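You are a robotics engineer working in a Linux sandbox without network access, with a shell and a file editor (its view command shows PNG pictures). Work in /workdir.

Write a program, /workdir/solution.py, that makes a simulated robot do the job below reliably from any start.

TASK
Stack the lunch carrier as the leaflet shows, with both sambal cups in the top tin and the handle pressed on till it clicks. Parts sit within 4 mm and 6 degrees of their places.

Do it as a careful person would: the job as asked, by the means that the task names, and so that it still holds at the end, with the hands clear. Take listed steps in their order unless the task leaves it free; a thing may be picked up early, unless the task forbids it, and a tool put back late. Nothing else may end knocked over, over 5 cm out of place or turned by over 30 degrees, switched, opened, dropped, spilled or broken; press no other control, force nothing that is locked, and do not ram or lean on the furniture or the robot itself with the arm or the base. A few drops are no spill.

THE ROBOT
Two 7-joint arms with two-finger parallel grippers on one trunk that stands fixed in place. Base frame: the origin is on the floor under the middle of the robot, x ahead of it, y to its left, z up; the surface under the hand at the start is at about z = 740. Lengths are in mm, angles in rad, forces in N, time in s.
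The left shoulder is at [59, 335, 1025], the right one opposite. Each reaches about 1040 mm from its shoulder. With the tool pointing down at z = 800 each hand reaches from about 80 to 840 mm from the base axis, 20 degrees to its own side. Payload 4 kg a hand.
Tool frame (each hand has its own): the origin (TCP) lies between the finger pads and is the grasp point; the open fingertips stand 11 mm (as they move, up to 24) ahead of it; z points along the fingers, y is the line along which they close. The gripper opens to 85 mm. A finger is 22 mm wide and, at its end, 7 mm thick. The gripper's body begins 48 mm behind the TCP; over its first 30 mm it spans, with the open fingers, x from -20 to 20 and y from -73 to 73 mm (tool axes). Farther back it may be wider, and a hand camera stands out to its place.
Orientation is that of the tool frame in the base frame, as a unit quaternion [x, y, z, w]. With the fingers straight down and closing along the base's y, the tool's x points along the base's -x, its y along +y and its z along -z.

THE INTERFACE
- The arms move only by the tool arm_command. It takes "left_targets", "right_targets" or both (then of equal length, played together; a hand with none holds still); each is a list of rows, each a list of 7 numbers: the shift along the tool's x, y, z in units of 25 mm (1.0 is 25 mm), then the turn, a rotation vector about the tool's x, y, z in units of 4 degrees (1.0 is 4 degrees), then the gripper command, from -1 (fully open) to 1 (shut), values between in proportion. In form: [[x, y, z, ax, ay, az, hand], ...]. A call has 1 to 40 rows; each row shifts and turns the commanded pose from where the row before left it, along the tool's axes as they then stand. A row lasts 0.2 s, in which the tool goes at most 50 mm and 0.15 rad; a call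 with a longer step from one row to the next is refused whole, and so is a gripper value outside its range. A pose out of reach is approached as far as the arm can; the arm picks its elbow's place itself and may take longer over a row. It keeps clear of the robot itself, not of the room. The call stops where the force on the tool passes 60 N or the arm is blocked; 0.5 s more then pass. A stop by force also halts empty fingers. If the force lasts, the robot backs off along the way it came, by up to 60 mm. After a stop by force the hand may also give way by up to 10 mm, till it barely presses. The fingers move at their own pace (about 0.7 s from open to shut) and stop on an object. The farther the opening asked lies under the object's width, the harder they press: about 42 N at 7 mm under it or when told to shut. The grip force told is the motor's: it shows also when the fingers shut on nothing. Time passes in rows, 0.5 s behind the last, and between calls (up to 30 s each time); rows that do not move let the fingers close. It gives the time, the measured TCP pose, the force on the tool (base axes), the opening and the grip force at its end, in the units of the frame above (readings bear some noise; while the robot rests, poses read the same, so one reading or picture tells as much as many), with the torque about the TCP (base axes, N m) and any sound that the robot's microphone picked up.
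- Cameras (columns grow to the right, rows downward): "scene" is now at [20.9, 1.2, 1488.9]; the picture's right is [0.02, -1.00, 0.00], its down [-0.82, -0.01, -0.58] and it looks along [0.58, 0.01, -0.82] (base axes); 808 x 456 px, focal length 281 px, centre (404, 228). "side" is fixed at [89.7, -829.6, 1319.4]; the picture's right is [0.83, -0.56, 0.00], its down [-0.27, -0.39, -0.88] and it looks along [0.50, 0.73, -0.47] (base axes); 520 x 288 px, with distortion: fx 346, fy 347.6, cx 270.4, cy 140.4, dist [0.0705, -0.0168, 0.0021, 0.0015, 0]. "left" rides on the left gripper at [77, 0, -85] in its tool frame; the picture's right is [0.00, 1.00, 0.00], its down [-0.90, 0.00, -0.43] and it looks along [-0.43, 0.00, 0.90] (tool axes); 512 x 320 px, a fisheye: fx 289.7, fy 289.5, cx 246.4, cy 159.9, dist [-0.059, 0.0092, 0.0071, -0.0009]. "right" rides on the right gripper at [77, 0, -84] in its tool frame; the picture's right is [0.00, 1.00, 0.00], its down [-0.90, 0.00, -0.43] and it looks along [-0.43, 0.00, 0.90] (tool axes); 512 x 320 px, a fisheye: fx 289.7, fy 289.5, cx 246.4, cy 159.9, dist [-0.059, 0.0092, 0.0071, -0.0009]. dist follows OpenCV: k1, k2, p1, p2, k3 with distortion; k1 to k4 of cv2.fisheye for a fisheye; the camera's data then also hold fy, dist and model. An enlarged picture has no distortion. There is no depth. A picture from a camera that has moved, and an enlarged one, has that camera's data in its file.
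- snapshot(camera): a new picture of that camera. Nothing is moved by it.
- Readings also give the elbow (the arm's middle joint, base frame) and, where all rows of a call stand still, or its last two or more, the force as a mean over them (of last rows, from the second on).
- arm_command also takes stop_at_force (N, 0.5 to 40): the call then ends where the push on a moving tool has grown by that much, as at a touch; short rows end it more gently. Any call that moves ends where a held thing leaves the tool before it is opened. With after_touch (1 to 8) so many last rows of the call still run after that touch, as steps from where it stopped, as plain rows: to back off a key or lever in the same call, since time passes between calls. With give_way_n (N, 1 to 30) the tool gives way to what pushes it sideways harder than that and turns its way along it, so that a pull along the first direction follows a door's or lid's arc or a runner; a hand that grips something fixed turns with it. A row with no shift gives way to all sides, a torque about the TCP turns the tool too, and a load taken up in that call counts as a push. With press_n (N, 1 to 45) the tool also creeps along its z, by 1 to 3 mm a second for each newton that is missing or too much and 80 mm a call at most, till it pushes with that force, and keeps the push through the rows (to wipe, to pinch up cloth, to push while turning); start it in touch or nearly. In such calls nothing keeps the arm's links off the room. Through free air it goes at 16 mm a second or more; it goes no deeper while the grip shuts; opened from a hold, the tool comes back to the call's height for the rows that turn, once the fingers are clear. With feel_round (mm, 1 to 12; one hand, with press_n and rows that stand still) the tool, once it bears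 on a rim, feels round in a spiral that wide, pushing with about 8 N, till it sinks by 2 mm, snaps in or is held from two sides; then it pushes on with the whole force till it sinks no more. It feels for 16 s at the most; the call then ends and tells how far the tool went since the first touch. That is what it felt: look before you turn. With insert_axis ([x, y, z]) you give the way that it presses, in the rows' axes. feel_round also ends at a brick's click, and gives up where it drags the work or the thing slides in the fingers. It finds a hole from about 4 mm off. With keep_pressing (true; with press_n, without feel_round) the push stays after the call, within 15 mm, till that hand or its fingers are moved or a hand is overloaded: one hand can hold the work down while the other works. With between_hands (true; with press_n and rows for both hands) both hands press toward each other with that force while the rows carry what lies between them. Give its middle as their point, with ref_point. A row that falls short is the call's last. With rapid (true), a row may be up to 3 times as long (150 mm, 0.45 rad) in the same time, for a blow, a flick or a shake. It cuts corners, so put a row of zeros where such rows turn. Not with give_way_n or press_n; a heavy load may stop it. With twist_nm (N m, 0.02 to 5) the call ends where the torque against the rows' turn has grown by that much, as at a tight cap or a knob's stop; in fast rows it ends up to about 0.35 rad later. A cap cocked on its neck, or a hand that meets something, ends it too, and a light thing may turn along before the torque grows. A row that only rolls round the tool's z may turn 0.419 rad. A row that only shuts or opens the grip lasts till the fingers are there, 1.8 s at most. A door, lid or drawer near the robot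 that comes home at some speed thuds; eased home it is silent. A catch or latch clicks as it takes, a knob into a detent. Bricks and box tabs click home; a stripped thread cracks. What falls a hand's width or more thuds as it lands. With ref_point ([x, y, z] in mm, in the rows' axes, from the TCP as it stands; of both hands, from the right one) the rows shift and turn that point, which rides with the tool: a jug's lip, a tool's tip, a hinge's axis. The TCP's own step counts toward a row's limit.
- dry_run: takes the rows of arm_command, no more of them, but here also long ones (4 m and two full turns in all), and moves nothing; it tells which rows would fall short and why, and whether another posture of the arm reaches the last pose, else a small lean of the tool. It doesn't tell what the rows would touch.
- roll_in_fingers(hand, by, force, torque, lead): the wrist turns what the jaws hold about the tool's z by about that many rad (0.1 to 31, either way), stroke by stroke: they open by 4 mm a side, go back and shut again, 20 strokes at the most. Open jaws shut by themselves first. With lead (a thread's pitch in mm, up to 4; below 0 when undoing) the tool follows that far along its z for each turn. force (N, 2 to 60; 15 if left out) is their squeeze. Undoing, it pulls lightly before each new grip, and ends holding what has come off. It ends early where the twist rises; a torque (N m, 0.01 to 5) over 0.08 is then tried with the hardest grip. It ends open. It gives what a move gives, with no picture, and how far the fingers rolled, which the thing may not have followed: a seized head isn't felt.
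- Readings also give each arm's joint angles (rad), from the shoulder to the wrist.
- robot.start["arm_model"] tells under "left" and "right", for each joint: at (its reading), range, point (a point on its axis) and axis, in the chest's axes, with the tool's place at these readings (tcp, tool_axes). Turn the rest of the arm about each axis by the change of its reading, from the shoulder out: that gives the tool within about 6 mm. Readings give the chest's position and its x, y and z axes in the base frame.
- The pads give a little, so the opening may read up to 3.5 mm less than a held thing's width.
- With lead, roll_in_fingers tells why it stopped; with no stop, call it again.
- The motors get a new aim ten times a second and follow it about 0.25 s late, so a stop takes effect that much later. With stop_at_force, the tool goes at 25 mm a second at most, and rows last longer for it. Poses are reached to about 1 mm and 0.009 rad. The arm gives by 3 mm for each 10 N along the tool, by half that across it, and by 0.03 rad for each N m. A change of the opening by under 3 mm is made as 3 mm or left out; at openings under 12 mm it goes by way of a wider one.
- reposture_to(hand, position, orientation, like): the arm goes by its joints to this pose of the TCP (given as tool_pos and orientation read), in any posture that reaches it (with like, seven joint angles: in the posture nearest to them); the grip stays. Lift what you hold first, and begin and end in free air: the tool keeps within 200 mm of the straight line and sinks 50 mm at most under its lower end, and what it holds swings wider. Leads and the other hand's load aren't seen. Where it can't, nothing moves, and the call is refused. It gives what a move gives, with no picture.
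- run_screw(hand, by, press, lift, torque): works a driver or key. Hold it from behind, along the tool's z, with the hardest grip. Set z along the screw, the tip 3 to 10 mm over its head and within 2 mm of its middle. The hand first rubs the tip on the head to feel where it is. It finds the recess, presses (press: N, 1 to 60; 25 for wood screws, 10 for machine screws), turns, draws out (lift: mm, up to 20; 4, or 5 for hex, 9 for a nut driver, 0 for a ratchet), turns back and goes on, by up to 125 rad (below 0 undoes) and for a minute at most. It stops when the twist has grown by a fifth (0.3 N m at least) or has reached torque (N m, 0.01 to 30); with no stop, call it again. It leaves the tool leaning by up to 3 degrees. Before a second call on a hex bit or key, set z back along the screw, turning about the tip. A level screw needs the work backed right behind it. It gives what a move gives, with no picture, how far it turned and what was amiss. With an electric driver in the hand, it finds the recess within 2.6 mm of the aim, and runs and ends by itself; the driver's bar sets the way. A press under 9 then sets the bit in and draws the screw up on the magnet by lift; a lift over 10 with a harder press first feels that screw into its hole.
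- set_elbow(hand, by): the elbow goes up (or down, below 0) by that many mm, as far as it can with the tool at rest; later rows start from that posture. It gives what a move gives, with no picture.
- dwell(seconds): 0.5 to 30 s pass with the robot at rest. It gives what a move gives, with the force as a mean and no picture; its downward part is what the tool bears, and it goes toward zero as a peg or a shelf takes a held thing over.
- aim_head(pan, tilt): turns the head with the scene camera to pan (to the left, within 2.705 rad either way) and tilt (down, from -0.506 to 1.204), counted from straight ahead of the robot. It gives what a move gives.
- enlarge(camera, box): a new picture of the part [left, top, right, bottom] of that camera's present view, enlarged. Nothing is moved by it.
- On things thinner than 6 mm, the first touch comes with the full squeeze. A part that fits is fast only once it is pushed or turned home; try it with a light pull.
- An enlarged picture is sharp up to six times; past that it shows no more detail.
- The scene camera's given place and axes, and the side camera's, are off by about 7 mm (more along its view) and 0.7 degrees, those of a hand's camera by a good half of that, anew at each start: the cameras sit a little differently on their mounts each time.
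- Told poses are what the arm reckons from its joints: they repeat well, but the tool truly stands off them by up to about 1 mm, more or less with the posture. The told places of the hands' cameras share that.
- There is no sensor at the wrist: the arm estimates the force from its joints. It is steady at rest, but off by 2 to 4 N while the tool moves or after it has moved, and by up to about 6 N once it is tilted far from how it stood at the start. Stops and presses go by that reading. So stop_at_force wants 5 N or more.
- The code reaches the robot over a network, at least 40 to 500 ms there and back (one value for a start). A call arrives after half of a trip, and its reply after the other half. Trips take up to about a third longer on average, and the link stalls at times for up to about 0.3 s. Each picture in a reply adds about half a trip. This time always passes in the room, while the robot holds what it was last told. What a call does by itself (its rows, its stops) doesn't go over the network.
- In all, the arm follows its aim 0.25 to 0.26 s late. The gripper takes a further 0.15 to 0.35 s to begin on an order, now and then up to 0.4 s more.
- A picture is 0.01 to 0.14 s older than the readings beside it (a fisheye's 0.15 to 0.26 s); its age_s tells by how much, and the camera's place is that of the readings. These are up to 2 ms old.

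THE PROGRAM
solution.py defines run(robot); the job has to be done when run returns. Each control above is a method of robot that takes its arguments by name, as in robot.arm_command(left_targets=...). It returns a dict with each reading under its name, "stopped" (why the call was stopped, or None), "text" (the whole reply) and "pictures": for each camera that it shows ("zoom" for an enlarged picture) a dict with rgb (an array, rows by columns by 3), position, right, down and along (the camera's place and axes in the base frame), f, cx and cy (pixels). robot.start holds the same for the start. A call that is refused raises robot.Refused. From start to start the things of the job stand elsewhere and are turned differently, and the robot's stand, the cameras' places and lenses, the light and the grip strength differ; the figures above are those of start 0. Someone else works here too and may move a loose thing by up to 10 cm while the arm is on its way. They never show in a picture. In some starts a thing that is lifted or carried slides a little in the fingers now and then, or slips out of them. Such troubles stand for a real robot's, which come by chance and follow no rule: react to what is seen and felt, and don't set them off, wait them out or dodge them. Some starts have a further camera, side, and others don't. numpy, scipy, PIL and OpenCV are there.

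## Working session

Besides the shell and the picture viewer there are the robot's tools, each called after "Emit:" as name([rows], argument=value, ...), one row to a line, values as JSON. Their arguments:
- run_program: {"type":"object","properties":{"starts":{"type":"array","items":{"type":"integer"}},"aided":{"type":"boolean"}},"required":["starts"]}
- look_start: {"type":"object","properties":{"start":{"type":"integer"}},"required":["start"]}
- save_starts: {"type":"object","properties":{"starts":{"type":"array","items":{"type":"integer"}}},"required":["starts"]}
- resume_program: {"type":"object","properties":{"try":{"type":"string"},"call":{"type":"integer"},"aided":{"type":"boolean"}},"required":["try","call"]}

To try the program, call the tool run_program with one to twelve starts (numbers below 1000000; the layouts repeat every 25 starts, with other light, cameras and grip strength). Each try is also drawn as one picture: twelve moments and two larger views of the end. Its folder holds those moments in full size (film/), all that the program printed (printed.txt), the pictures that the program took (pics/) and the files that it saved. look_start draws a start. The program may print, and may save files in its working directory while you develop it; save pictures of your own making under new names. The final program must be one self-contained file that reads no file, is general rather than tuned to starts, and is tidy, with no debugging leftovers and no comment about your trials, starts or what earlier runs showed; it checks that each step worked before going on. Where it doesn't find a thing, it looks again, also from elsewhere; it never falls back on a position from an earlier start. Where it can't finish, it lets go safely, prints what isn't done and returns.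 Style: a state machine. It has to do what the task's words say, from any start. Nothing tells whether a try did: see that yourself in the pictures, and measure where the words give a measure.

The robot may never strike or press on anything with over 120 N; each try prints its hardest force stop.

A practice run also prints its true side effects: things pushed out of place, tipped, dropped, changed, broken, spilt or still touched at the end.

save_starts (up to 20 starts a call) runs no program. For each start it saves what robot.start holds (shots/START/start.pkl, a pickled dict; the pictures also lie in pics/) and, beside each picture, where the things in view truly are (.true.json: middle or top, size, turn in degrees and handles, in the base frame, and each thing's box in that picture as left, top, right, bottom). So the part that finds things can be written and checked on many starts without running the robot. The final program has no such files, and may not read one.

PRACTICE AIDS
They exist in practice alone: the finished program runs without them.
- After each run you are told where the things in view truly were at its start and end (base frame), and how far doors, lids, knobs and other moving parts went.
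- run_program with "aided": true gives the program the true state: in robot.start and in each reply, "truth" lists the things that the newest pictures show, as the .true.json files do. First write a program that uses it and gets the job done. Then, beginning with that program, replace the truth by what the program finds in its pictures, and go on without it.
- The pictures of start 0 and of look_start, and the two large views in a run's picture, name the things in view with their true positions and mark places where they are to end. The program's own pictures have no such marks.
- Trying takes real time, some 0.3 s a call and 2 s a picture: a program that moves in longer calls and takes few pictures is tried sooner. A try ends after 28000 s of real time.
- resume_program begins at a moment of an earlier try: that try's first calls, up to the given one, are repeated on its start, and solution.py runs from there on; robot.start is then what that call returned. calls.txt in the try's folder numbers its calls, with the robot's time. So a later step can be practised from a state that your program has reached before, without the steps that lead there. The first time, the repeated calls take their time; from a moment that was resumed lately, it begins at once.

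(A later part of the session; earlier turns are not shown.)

Emit:
run_program(starts=[1024,1025,1026,1027,1028,1029,1030,1031,1032,1033,1034,1035])

```text
start 1024: the program ran to its end; ended at 879 s after 326 calls; force stops 0; side effects: none; picture: runs/032_start1024/film.png
truly, at the start (base frame, mm): lunch carrier frame middle [675.0, -32.0, 863.0], turned 89.0 degrees; green lunch tin middle [660.0, -237.0, 763.0], turned 166.0 degrees; yellow lunch tin middle [446.0, 370.0, 763.0], turned 165.0 degrees; blue lunch tin middle [481.0, -102.0, 763.0], turned 87.0 degrees; pink lunch tin middle [647.0, 137.0, 763.0], turned -12.0 degrees; cream lunch tin middle [465.0, 109.0, 763.0], turned -93.0 degrees; sambal cup middle [481.0, -249.0, 753.0], turned -117.0 degrees; sambal cup middle [604.0, -530.0, 753.0], turned -10.0 degrees; lunch carrier lid middle [474.0, -377.0, 756.0], turned -117.0 degrees; lunch carrier handle middle [584.0, 338.0, 749.0], turned -87.0 degrees
truly, at the end (base frame, mm): lunch carrier frame middle [648.0, -51.0, 863.0], turned 89.0 degrees; green lunch tin middle [647.0, -52.0, 767.0], turned 89.0 degrees; yellow lunch tin middle [647.0, -51.0, 809.0], turned -91.0 degrees; blue lunch tin middle [647.0, -51.0, 851.0], turned 90.0 degrees; pink lunch tin middle [648.0, -51.0, 893.0], turned 89.0 degrees; cream lunch tin middle [648.0, -51.0, 935.0], turned -91.0 degrees; sambal cup middle [648.0, -79.0, 932.0], turned -119.0 degrees; sambal cup middle [648.0, -22.0, 932.0], turned 28.0 degrees; lunch carrier lid middle [648.0, -51.0, 968.0], turned -67.0 degrees; lunch carrier handle middle [648.0, -51.0, 1003.0], turned 90.0 degrees
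blue, carry: the right arm was stopped in row 10 (right hand): the held thing left the tool; the commanded pose is now the measured one
pink, take: the left arm was stopped in row 7 (left hand): the held thing left the tool; the commanded pose is now the measured one
cup 1, look: it is not where it was last seen
cup 2, take: the right arm was stopped in row 6 (right hand): the held thing left the tool; the commanded pose is now the measured one
cup 2, carry: it left the fingers
cup 2, inspect: it is not seen in the carrier
The lunch carrier is stacked and its handle has clicked.

start 1025: the program ran to its end; ended at 724 s after 288 calls; force stops 0; side effects: none; picture: runs/032_start1025/film.png
truly, at the start (base frame, mm): lunch carrier frame middle [469.0, 236.0, 863.0], turned -83.0 degrees; green lunch tin middle [639.0, -82.0, 763.0], turned 22.0 degrees; yellow lunch tin middle [463.0, 501.0, 763.0], turned 29.0 degrees; blue lunch tin middle [456.0, -154.0, 763.0], turned -90.0 degrees; pink lunch tin middle [645.0, 183.0, 763.0], turned -10.0 degrees; cream lunch tin middle [424.0, 12.0, 763.0], turned 88.0 degrees; sambal cup middle [680.0, -459.0, 753.0], turned -171.0 degrees; sambal cup middle [648.0, -311.0, 753.0], turned 111.0 degrees; lunch carrier lid middle [448.0, -369.0, 756.0], turned -25.0 degrees; lunch carrier handle middle [732.0, 465.0, 749.0], turned 97.0 degrees
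truly, at the end (base frame, mm): lunch carrier frame middle [469.0, 237.0, 863.0], turned -82.0 degrees; green lunch tin middle [470.0, 238.0, 767.0], turned 97.0 degrees; yellow lunch tin middle [470.0, 238.0, 809.0], turned 98.0 degrees; blue lunch tin middle [469.0, 239.0, 851.0], turned -82.0 degrees; pink lunch tin middle [469.0, 239.0, 893.0], turned -82.0 degrees; cream lunch tin middle [470.0, 238.0, 935.0], turned 97.0 degrees; sambal cup middle [466.0, 266.0, 932.0], turned -118.0 degrees; sambal cup middle [473.0, 210.0, 932.0], turned 118.0 degrees; lunch carrier lid middle [470.0, 239.0, 968.0], turned -153.0 degrees; lunch carrier handle middle [469.0, 237.0, 1003.0], turned 97.0 degrees
The lunch carrier is stacked and its handle has clicked.

start 1026: the program ran to its end; ended at 788 s after 360 calls; force stops 0; side effects: none; picture: runs/032_start1026/film.png
truly, at the start (base frame, mm): lunch carrier frame middle [671.0, -35.0, 863.0], turned -84.0 degrees; green lunch tin middle [759.0, -250.0, 763.0], turned -78.0 degrees; yellow lunch tin middle [589.0, 431.0, 763.0], turned -70.0 degrees; blue lunch tin middle [561.0, -223.0, 763.0], turned -74.0 degrees; pink lunch tin middle [735.0, 136.0, 763.0], turned -169.0 degrees; cream lunch tin middle [555.0, 150.0, 763.0], turned -96.0 degrees; sambal cup middle [868.0, -415.0, 753.0], turned 118.0 degrees; sambal cup middle [733.0, -569.0, 753.0], turned -16.0 degrees; lunch carrier lid middle [551.0, -413.0, 756.0], turned -54.0 degrees; lunch carrier handle middle [791.0, 295.0, 749.0], turned 20.0 degrees
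truly, at the end (base frame, mm): lunch carrier frame middle [636.0, -37.0, 863.0], turned -84.0 degrees; green lunch tin middle [636.0, -36.0, 767.0], turned -84.0 degrees; yellow lunch tin middle [637.0, -36.0, 809.0], turned -84.0 degrees; blue lunch tin middle [637.0, -37.0, 851.0], turned -84.0 degrees; pink lunch tin middle [636.0, -36.0, 893.0], turned 96.0 degrees; cream lunch tin middle [636.0, -36.0, 935.0], turned -84.0 degrees; sambal cup middle [633.0, -7.0, 932.0], turned -146.0 degrees; sambal cup middle [639.0, -65.0, 932.0], turned 76.0 degrees; lunch carrier lid middle [637.0, -37.0, 968.0], turned -169.0 degrees; lunch carrier handle middle [636.0, -37.0, 1003.0], turned 97.0 degrees
pink, look: it is not where it was last seen
cup 1, take: the right arm was stopped in row 7 (right hand): the held thing left the tool; the commanded pose is now the measured one
lid, carry: the right arm was stopped in row 5 (right hand): the held thing left the tool; the commanded pose is now the measured one
handle, carry: the left arm was stopped in row 5 (left hand): the held thing left the tool; the commanded pose is now the measured one
The lunch carrier is stacked and its handle has clicked.

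start 1027: the program ran to its end; ended at 730 s after 298 calls; force stops 0; side effects: none; picture: runs/032_start1027/film.png
truly, at the start (base frame, mm): lunch carrier frame middle [595.0, 136.0, 863.0], turned 94.0 degrees; green lunch tin middle [481.0, -122.0, 763.0], turned -29.0 degrees; yellow lunch tin middle [405.0, 488.0, 763.0], turned 80.0 degrees; blue lunch tin middle [398.0, 51.0, 763.0], turned 6.0 degrees; pink lunch tin middle [595.0, 346.0, 763.0], turned 29.0 degrees; cream lunch tin middle [382.0, 277.0, 763.0], turned 37.0 degrees; sambal cup middle [600.0, -281.0, 753.0], turned 97.0 degrees; sambal cup middle [615.0, -376.0, 753.0], turned 2.0 degrees; lunch carrier lid middle [361.0, -321.0, 756.0], turned -72.0 degrees; lunch carrier handle middle [553.0, 561.0, 749.0], turned -70.0 degrees
truly, at the end (base frame, mm): lunch carrier frame middle [594.0, 135.0, 863.0], turned 95.0 degrees; green lunch tin middle [594.0, 136.0, 767.0], turned -85.0 degrees; yellow lunch tin middle [593.0, 134.0, 809.0], turned 95.0 degrees; blue lunch tin middle [594.0, 135.0, 851.0], turned 95.0 degrees; pink lunch tin middle [594.0, 135.0, 893.0], turned 95.0 degrees; cream lunch tin middle [594.0, 135.0, 935.0], turned -85.0 degrees; sambal cup middle [596.0, 106.0, 932.0], turned 57.0 degrees; sambal cup middle [592.0, 165.0, 932.0], turned 6.0 degrees; lunch carrier lid middle [595.0, 136.0, 968.0], turned -67.0 degrees; lunch carrier handle middle [594.0, 135.0, 1003.0], turned 95.0 degrees
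yellow, look: it is not where it was last seen
The lunch carrier is stacked and its handle has clicked.

start 1028: the program ran to its end; ended at 760 s after 305 calls; force stops 0; side effects: none; picture: runs/032_start1028/film.png
truly, at the start (base frame, mm): lunch carrier frame middle [640.0, 56.0, 863.0], turned 24.0 degrees; green lunch tin middle [601.0, -132.0, 763.0], turned -90.0 degrees; yellow lunch tin middle [469.0, 465.0, 763.0], turned -51.0 degrees; blue lunch tin middle [436.0, -65.0, 763.0], turned 113.0 degrees; pink lunch tin middle [585.0, 259.0, 763.0], turned 115.0 degrees; cream lunch tin middle [415.0, 226.0, 763.0], turned 83.0 degrees; sambal cup middle [728.0, -220.0, 753.0], turned 139.0 degrees; sambal cup middle [444.0, -252.0, 753.0], turned -81.0 degrees; lunch carrier lid middle [497.0, -402.0, 756.0], turned 104.0 degrees; lunch carrier handle middle [653.0, 491.0, 749.0], turned 114.0 degrees
truly, at the end (base frame, mm): lunch carrier frame middle [639.0, 57.0, 863.0], turned 24.0 degrees; green lunch tin middle [639.0, 57.0, 767.0], turned -156.0 degrees; yellow lunch tin middle [639.0, 58.0, 809.0], turned -156.0 degrees; blue lunch tin middle [638.0, 58.0, 851.0], turned 24.0 degrees; pink lunch tin middle [639.0, 57.0, 893.0], turned 23.0 degrees; cream lunch tin middle [639.0, 57.0, 935.0], turned 24.0 degrees; sambal cup middle [613.0, 46.0, 932.0], turned 118.0 degrees; sambal cup middle [666.0, 70.0, 932.0], turned -13.0 degrees; lunch carrier lid middle [638.0, 55.0, 968.0], turned -173.0 degrees; lunch carrier handle middle [639.0, 57.0, 1003.0], turned 24.0 degrees
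cream, look: it is not where it was last seen
handle, carry: the left arm was stopped in row 12 (left hand): the held thing left the tool; the commanded pose is now the measured one
The lunch carrier is stacked and its handle has clicked.

start 1029: the program ran to its end; ended at 637 s after 284 calls; force stops 0; side effects: none; picture: runs/032_start1029/film.png
truly, at the start (base frame, mm): lunch carrier frame middle [564.0, 27.0, 863.0], turned 8.0 degrees; green lunch tin middle [691.0, -199.0, 763.0], turned -97.0 degrees; yellow lunch tin middle [603.0, 481.0, 763.0], turned 172.0 degrees; blue lunch tin middle [514.0, -238.0, 763.0], turned -131.0 degrees; pink lunch tin middle [704.0, 208.0, 763.0], turned 154.0 degrees; cream lunch tin middle [483.0, 231.0, 763.0], turned -120.0 degrees; sambal cup middle [723.0, -384.0, 753.0], turned -94.0 degrees; sambal cup middle [731.0, -507.0, 753.0], turned -33.0 degrees; lunch carrier lid middle [537.0, -429.0, 756.0], turned -85.0 degrees; lunch carrier handle middle [787.0, 421.0, 749.0], turned 138.0 degrees
truly, at the end (base frame, mm): lunch carrier frame middle [565.0, 27.0, 863.0], turned 8.0 degrees; green lunch tin middle [564.0, 28.0, 767.0], turned 8.0 degrees; yellow lunch tin middle [566.0, 28.0, 809.0], turned -172.0 degrees; blue lunch tin middle [565.0, 28.0, 851.0], turned -172.0 degrees; pink lunch tin middle [565.0, 27.0, 893.0], turned 9.0 degrees; cream lunch tin middle [566.0, 26.0, 935.0], turned -172.0 degrees; sambal cup middle [594.0, 31.0, 932.0], turned -86.0 degrees; sambal cup middle [537.0, 23.0, 932.0], turned -24.0 degrees; lunch carrier lid middle [567.0, 26.0, 968.0], turned 163.0 degrees; lunch carrier handle middle [565.0, 27.0, 1003.0], turned 8.0 degrees
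cup 1, look: it is not where it was last seen
The lunch carrier is stacked and its handle has clicked.

start 1030: the program ran to its end; ended at 731 s after 327 calls; force stops 0; side effects: none; picture: runs/032_start1030/film.png
truly, at the start (base frame, mm): lunch carrier frame middle [611.0, 48.0, 863.0], turned 169.0 degrees; green lunch tin middle [607.0, -116.0, 763.0], turned -11.0 degrees; yellow lunch tin middle [390.0, 354.0, 763.0], turned 123.0 degrees; blue lunch tin middle [382.0, -106.0, 763.0], turned -143.0 degrees; pink lunch tin middle [606.0, 237.0, 763.0], turned -9.0 degrees; cream lunch tin middle [384.0, 156.0, 763.0], turned -101.0 degrees; sambal cup middle [590.0, -249.0, 753.0], turned -62.0 degrees; sambal cup middle [700.0, -268.0, 753.0], turned -13.0 degrees; lunch carrier lid middle [389.0, -321.0, 756.0], turned -12.0 degrees; lunch carrier handle middle [698.0, 410.0, 749.0], turned -125.0 degrees
truly, at the end (base frame, mm): lunch carrier frame middle [611.0, 44.0, 863.0], turned 168.0 degrees; green lunch tin middle [611.0, 46.0, 767.0], turned -12.0 degrees; yellow lunch tin middle [612.0, 45.0, 809.0], turned 167.0 degrees; blue lunch tin middle [610.0, 44.0, 851.0], turned -12.0 degrees; pink lunch tin middle [611.0, 44.0, 893.0], turned -12.0 degrees; cream lunch tin middle [610.0, 44.0, 935.0], turned 168.0 degrees; sambal cup middle [582.0, 50.0, 932.0], turned 112.0 degrees; sambal cup middle [637.0, 37.0, 932.0], turned 19.0 degrees; lunch carrier lid middle [612.0, 45.0, 968.0], turned 5.0 degrees; lunch carrier handle middle [611.0, 44.0, 1003.0], turned -12.0 degrees
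cup 1, carry: the right arm was stopped in row 7 (right hand): the held thing left the tool; the commanded pose is now the measured one
cup 1, carry: the right arm was stopped in row 18 (right hand): the held thing left the tool; the commanded pose is now the measured one
cup 2, inspect: it sits 3.6 mm and 1 degrees off its place
The lunch carrier is stacked and its handle has clicked.

start 1031: the program ran to its end; ended at 667 s after 311 calls; force stops 0; side effects: none; picture: runs/032_start1031/film.png
truly, at the start (base frame, mm): lunch carrier frame middle [695.0, 20.0, 863.0], turned 2.0 degrees; green lunch tin middle [675.0, -176.0, 763.0], turned 49.0 degrees; yellow lunch tin middle [485.0, 438.0, 763.0], turned 16.0 degrees; blue lunch tin middle [467.0, -218.0, 763.0], turned -164.0 degrees; pink lunch tin middle [668.0, 239.0, 763.0], turned -93.0 degrees; cream lunch tin middle [493.0, 49.0, 763.0], turned -62.0 degrees; sambal cup middle [741.0, -353.0, 753.0], turned -67.0 degrees; sambal cup middle [622.0, -407.0, 753.0], turned 76.0 degrees; lunch carrier lid middle [477.0, -463.0, 756.0], turned -159.0 degrees; lunch carrier handle middle [726.0, 421.0, 749.0], turned -90.0 degrees
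truly, at the end (base frame, mm): lunch carrier frame middle [695.0, 20.0, 863.0], turned 2.0 degrees; green lunch tin middle [695.0, 19.0, 767.0], turned 2.0 degrees; yellow lunch tin middle [696.0, 20.0, 809.0], turned -177.0 degrees; blue lunch tin middle [695.0, 20.0, 851.0], turned -178.0 degrees; pink lunch tin middle [695.0, 21.0, 893.0], turned -177.0 degrees; cream lunch tin middle [696.0, 20.0, 935.0], turned -177.0 degrees; sambal cup middle [667.0, 19.0, 932.0], turned -64.0 degrees; sambal cup middle [725.0, 20.0, 932.0], turned 34.0 degrees; lunch carrier lid middle [696.0, 20.0, 968.0], turned -67.0 degrees; lunch carrier handle middle [695.0, 20.0, 1003.0], turned 2.0 degrees
lid, inspect: it sits 3.9 mm and 0 degrees off its place
The lunch carrier is stacked and its handle has clicked.

start 1032: the program ran to its end; ended at 689 s after 296 calls; force stops 0; side effects: none; picture: runs/032_start1032/film.png
truly, at the start (base frame, mm): lunch carrier frame middle [615.0, 114.0, 863.0], turned -89.0 degrees; green lunch tin middle [658.0, -127.0, 763.0], turned 87.0 degrees; yellow lunch tin middle [450.0, 519.0, 763.0], turned -92.0 degrees; blue lunch tin middle [459.0, -144.0, 763.0], turned -32.0 degrees; pink lunch tin middle [613.0, 306.0, 763.0], turned 55.0 degrees; cream lunch tin middle [400.0, 159.0, 763.0], turned -41.0 degrees; sambal cup middle [640.0, -435.0, 753.0], turned -88.0 degrees; sambal cup middle [838.0, -216.0, 753.0], turned 159.0 degrees; lunch carrier lid middle [485.0, -385.0, 756.0], turned -177.0 degrees; lunch carrier handle middle [658.0, 512.0, 749.0], turned -168.0 degrees
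truly, at the end (base frame, mm): lunch carrier frame middle [615.0, 114.0, 863.0], turned -89.0 degrees; green lunch tin middle [615.0, 115.0, 767.0], turned 91.0 degrees; yellow lunch tin middle [614.0, 115.0, 809.0], turned -89.0 degrees; blue lunch tin middle [614.0, 113.0, 851.0], turned -89.0 degrees; pink lunch tin middle [615.0, 114.0, 893.0], turned 92.0 degrees; cream lunch tin middle [614.0, 114.0, 935.0], turned -89.0 degrees; sambal cup middle [615.0, 85.0, 932.0], turned -86.0 degrees; sambal cup middle [613.0, 143.0, 932.0], turned -109.0 degrees; lunch carrier lid middle [615.0, 113.0, 968.0], turned 66.0 degrees; lunch carrier handle middle [615.0, 114.0, 1003.0], turned 91.0 degrees
green, look: it is not where it was last seen
The lunch carrier is stacked and its handle has clicked.

start 1033: the program ran to its end; ended at 601 s after 271 calls; force stops 0; side effects: none; picture: runs/032_start1033/film.png
truly, at the start (base frame, mm): lunch carrier frame middle [605.0, 53.0, 863.0], turned -119.0 degrees; green lunch tin middle [664.0, -147.0, 763.0], turned -98.0 degrees; yellow lunch tin middle [546.0, 553.0, 763.0], turned 87.0 degrees; blue lunch tin middle [498.0, -139.0, 763.0], turned -77.0 degrees; pink lunch tin middle [650.0, 279.0, 763.0], turned 73.0 degrees; cream lunch tin middle [471.0, 345.0, 763.0], turned -81.0 degrees; sambal cup middle [726.0, -470.0, 753.0], turned -42.0 degrees; sambal cup middle [760.0, -332.0, 753.0], turned 18.0 degrees; lunch carrier lid middle [507.0, -370.0, 756.0], turned 97.0 degrees; lunch carrier handle middle [755.0, 483.0, 749.0], turned -72.0 degrees
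truly, at the end (base frame, mm): lunch carrier frame middle [601.0, 55.0, 863.0], turned -119.0 degrees; green lunch tin middle [601.0, 55.0, 767.0], turned -120.0 degrees; yellow lunch tin middle [600.0, 55.0, 809.0], turned 61.0 degrees; blue lunch tin middle [601.0, 56.0, 851.0], turned -119.0 degrees; pink lunch tin middle [601.0, 56.0, 893.0], turned 61.0 degrees; cream lunch tin middle [601.0, 56.0, 935.0], turned -120.0 degrees; sambal cup middle [586.0, 31.0, 932.0], turned -26.0 degrees; sambal cup middle [615.0, 82.0, 932.0], turned 33.0 degrees; lunch carrier lid middle [602.0, 55.0, 968.0], turned -23.0 degrees; lunch carrier handle middle [601.0, 55.0, 1003.0], turned 61.0 degrees
green, look: it is not where it was last seen
The lunch carrier is stacked and its handle has clicked.

start 1034: the program ran to its end; ended at 662 s after 292 calls; force stops 0; side effects: none; picture: runs/032_start1034/film.png
truly, at the start (base frame, mm): lunch carrier frame middle [470.0, -73.0, 863.0], turned 67.0 degrees; green lunch tin middle [714.0, -149.0, 763.0], turned -104.0 degrees; yellow lunch tin middle [539.0, 422.0, 763.0], turned -100.0 degrees; blue lunch tin middle [738.0, -378.0, 763.0], turned 14.0 degrees; pink lunch tin middle [690.0, 86.0, 763.0], turned -100.0 degrees; cream lunch tin middle [504.0, 153.0, 763.0], turned -110.0 degrees; sambal cup middle [478.0, -265.0, 753.0], turned 54.0 degrees; sambal cup middle [602.0, -460.0, 753.0], turned -51.0 degrees; lunch carrier lid middle [457.0, -438.0, 756.0], turned 9.0 degrees; lunch carrier handle middle [826.0, 276.0, 749.0], turned -116.0 degrees
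truly, at the end (base frame, mm): lunch carrier frame middle [467.0, -73.0, 863.0], turned 67.0 degrees; green lunch tin middle [466.0, -72.0, 767.0], turned -113.0 degrees; yellow lunch tin middle [465.0, -73.0, 809.0], turned -113.0 degrees; blue lunch tin middle [466.0, -74.0, 851.0], turned 66.0 degrees; pink lunch tin middle [466.0, -72.0, 893.0], turned -113.0 degrees; cream lunch tin middle [467.0, -73.0, 935.0], turned -113.0 degrees; sambal cup middle [455.0, -99.0, 932.0], turned 76.0 degrees; sambal cup middle [479.0, -45.0, 932.0], turned -73.0 degrees; lunch carrier lid middle [467.0, -72.0, 968.0], turned 76.0 degrees; lunch carrier handle middle [467.0, -73.0, 1003.0], turned 67.0 degrees
The lunch carrier is stacked and its handle has clicked.

start 1035: the program ran to its end; ended at 183 s after 45 calls; force stops 0; side effects: none; picture: runs/032_start1035/film.png
truly, at the start (base frame, mm): lunch carrier frame middle [704.0, -54.0, 863.0], turned 98.0 degrees; green lunch tin middle [655.0, -226.0, 763.0], turned 175.0 degrees; yellow lunch tin middle [547.0, 360.0, 763.0], turned 95.0 degrees; blue lunch tin middle [474.0, -211.0, 763.0], turned 107.0 degrees; pink lunch tin middle [706.0, 108.0, 763.0], turned -177.0 degrees; cream lunch tin middle [516.0, 178.0, 763.0], turned -100.0 degrees; sambal cup middle [762.0, -486.0, 753.0], turned 130.0 degrees; sambal cup middle [659.0, -440.0, 753.0], turned 119.0 degrees; lunch carrier lid middle [485.0, -408.0, 756.0], turned 104.0 degrees; lunch carrier handle middle [690.0, 319.0, 749.0], turned 91.0 degrees
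truly, at the end (base frame, mm): lunch carrier frame middle [782.0, -116.0, 863.0], turned 98.0 degrees; green lunch tin middle [655.0, -226.0, 763.0], turned 175.0 degrees; yellow lunch tin middle [547.0, 360.0, 763.0], turned 95.0 degrees; blue lunch tin middle [474.0, -211.0, 763.0], turned 107.0 degrees; pink lunch tin middle [706.0, 108.0, 763.0], turned -177.0 degrees; cream lunch tin middle [516.0, 178.0, 763.0], turned -100.0 degrees; sambal cup middle [762.0, -486.0, 753.0], turned 130.0 degrees; sambal cup middle [659.0, -440.0, 753.0], turned 119.0 degrees; lunch carrier lid middle [485.0, -408.0, 756.0], turned 104.0 degrees; lunch carrier handle middle [690.0, 319.0, 749.0], turned 91.0 degrees
green, measure: the carrier is not where it was last seen
green, choose: no arm can bring it to the carrier
green, choose: no arm can bring it to the carrier
green, choose: no arm can bring it to the carrier
green, choose: no arm can bring it to the carrier
green, choose: no arm can bring it to the carrier
green, choose: no arm can bring it to the carrier
green, choose: no arm can bring it to the carrier
green, choose: no arm can bring it to the carrier
Not done: green, yellow, blue, pink, cream, cup 1, cup 2, lid, handle
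```

```bash
cd /workdir && md5sum solution.py && ls runs | tail -15
```

```text
5efa88cd7176ef8b9e5b15bb10d2aa62  solution.py
030_start1022
030_start1023
031_start1019
032_start1024
032_start1025
032_start1026
032_start1027
032_start1028
032_start1029
032_start1030
032_start1031
032_start1032
032_start1033
032_start1034
032_start1035
```

```bash
cd /workdir && ls runs/032_start1035 && cat runs/032_start1035/printed.txt && cat runs/032_start1035/calls.txt | head -60
```

```text
calls.txt
film
film.png
pics
printed.txt
solution.py
green, measure: the carrier is not where it was last seen
green, choose: no arm can bring it to the carrier
green, choose: no arm can bring it to the carrier
green, choose: no arm can bring it to the carrier
green, choose: no arm can bring it to the carrier
green, choose: no arm can bring it to the carrier
green, choose: no arm can bring it to the carrier
green, choose: no arm can bring it to the carrier
green, choose: no arm can bring it to the carrier
Not done: green, yellow, blue, pink, cream, cup 1, cup 2, lid, handle
1 1.1 s aim_head
2 5.1 s arm_command
3 9.1 s arm_command
4 9.2 s snapshot
5 9.3 s enlarge
6 9.5 s enlarge
7 20.6 s arm_command
8 20.6 s enlarge
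9 26.1 s arm_command
10 26.1 s enlarge
11 31.5 s arm_command
12 31.6 s enlarge
13 38.4 s arm_command
14 41.8 s arm_command
15 41.9 s enlarge
16 46.9 s arm_command
17 47.0 s enlarge
18 52.4 s arm_command
19 52.4 s enlarge
20 58.8 s arm_command
21 61.1 s reposture_to
22 65.9 s arm_command
23 65.9 s enlarge
24 71.3 s arm_command
25 71.4 s enlarge
26 71.6 s enlarge
27 85.2 s arm_command
28 85.2 s enlarge
29 90.7 s arm_command
30 90.8 s enlarge
31 90.9 s enlarge
32 105.9 s enlarge
33 106.0 s enlarge
34 119.7 s enlarge
35 119.8 s enlarge
36 132.7 s enlarge
37 132.8 s enlarge
38 146.2 s enlarge
39 146.4 s enlarge
40 158.7 s enlarge
41 158.9 s enlarge
42 170.8 s enlarge
43 170.9 s enlarge
44 182.6 s enlarge
45 182.7 s enlarge
```

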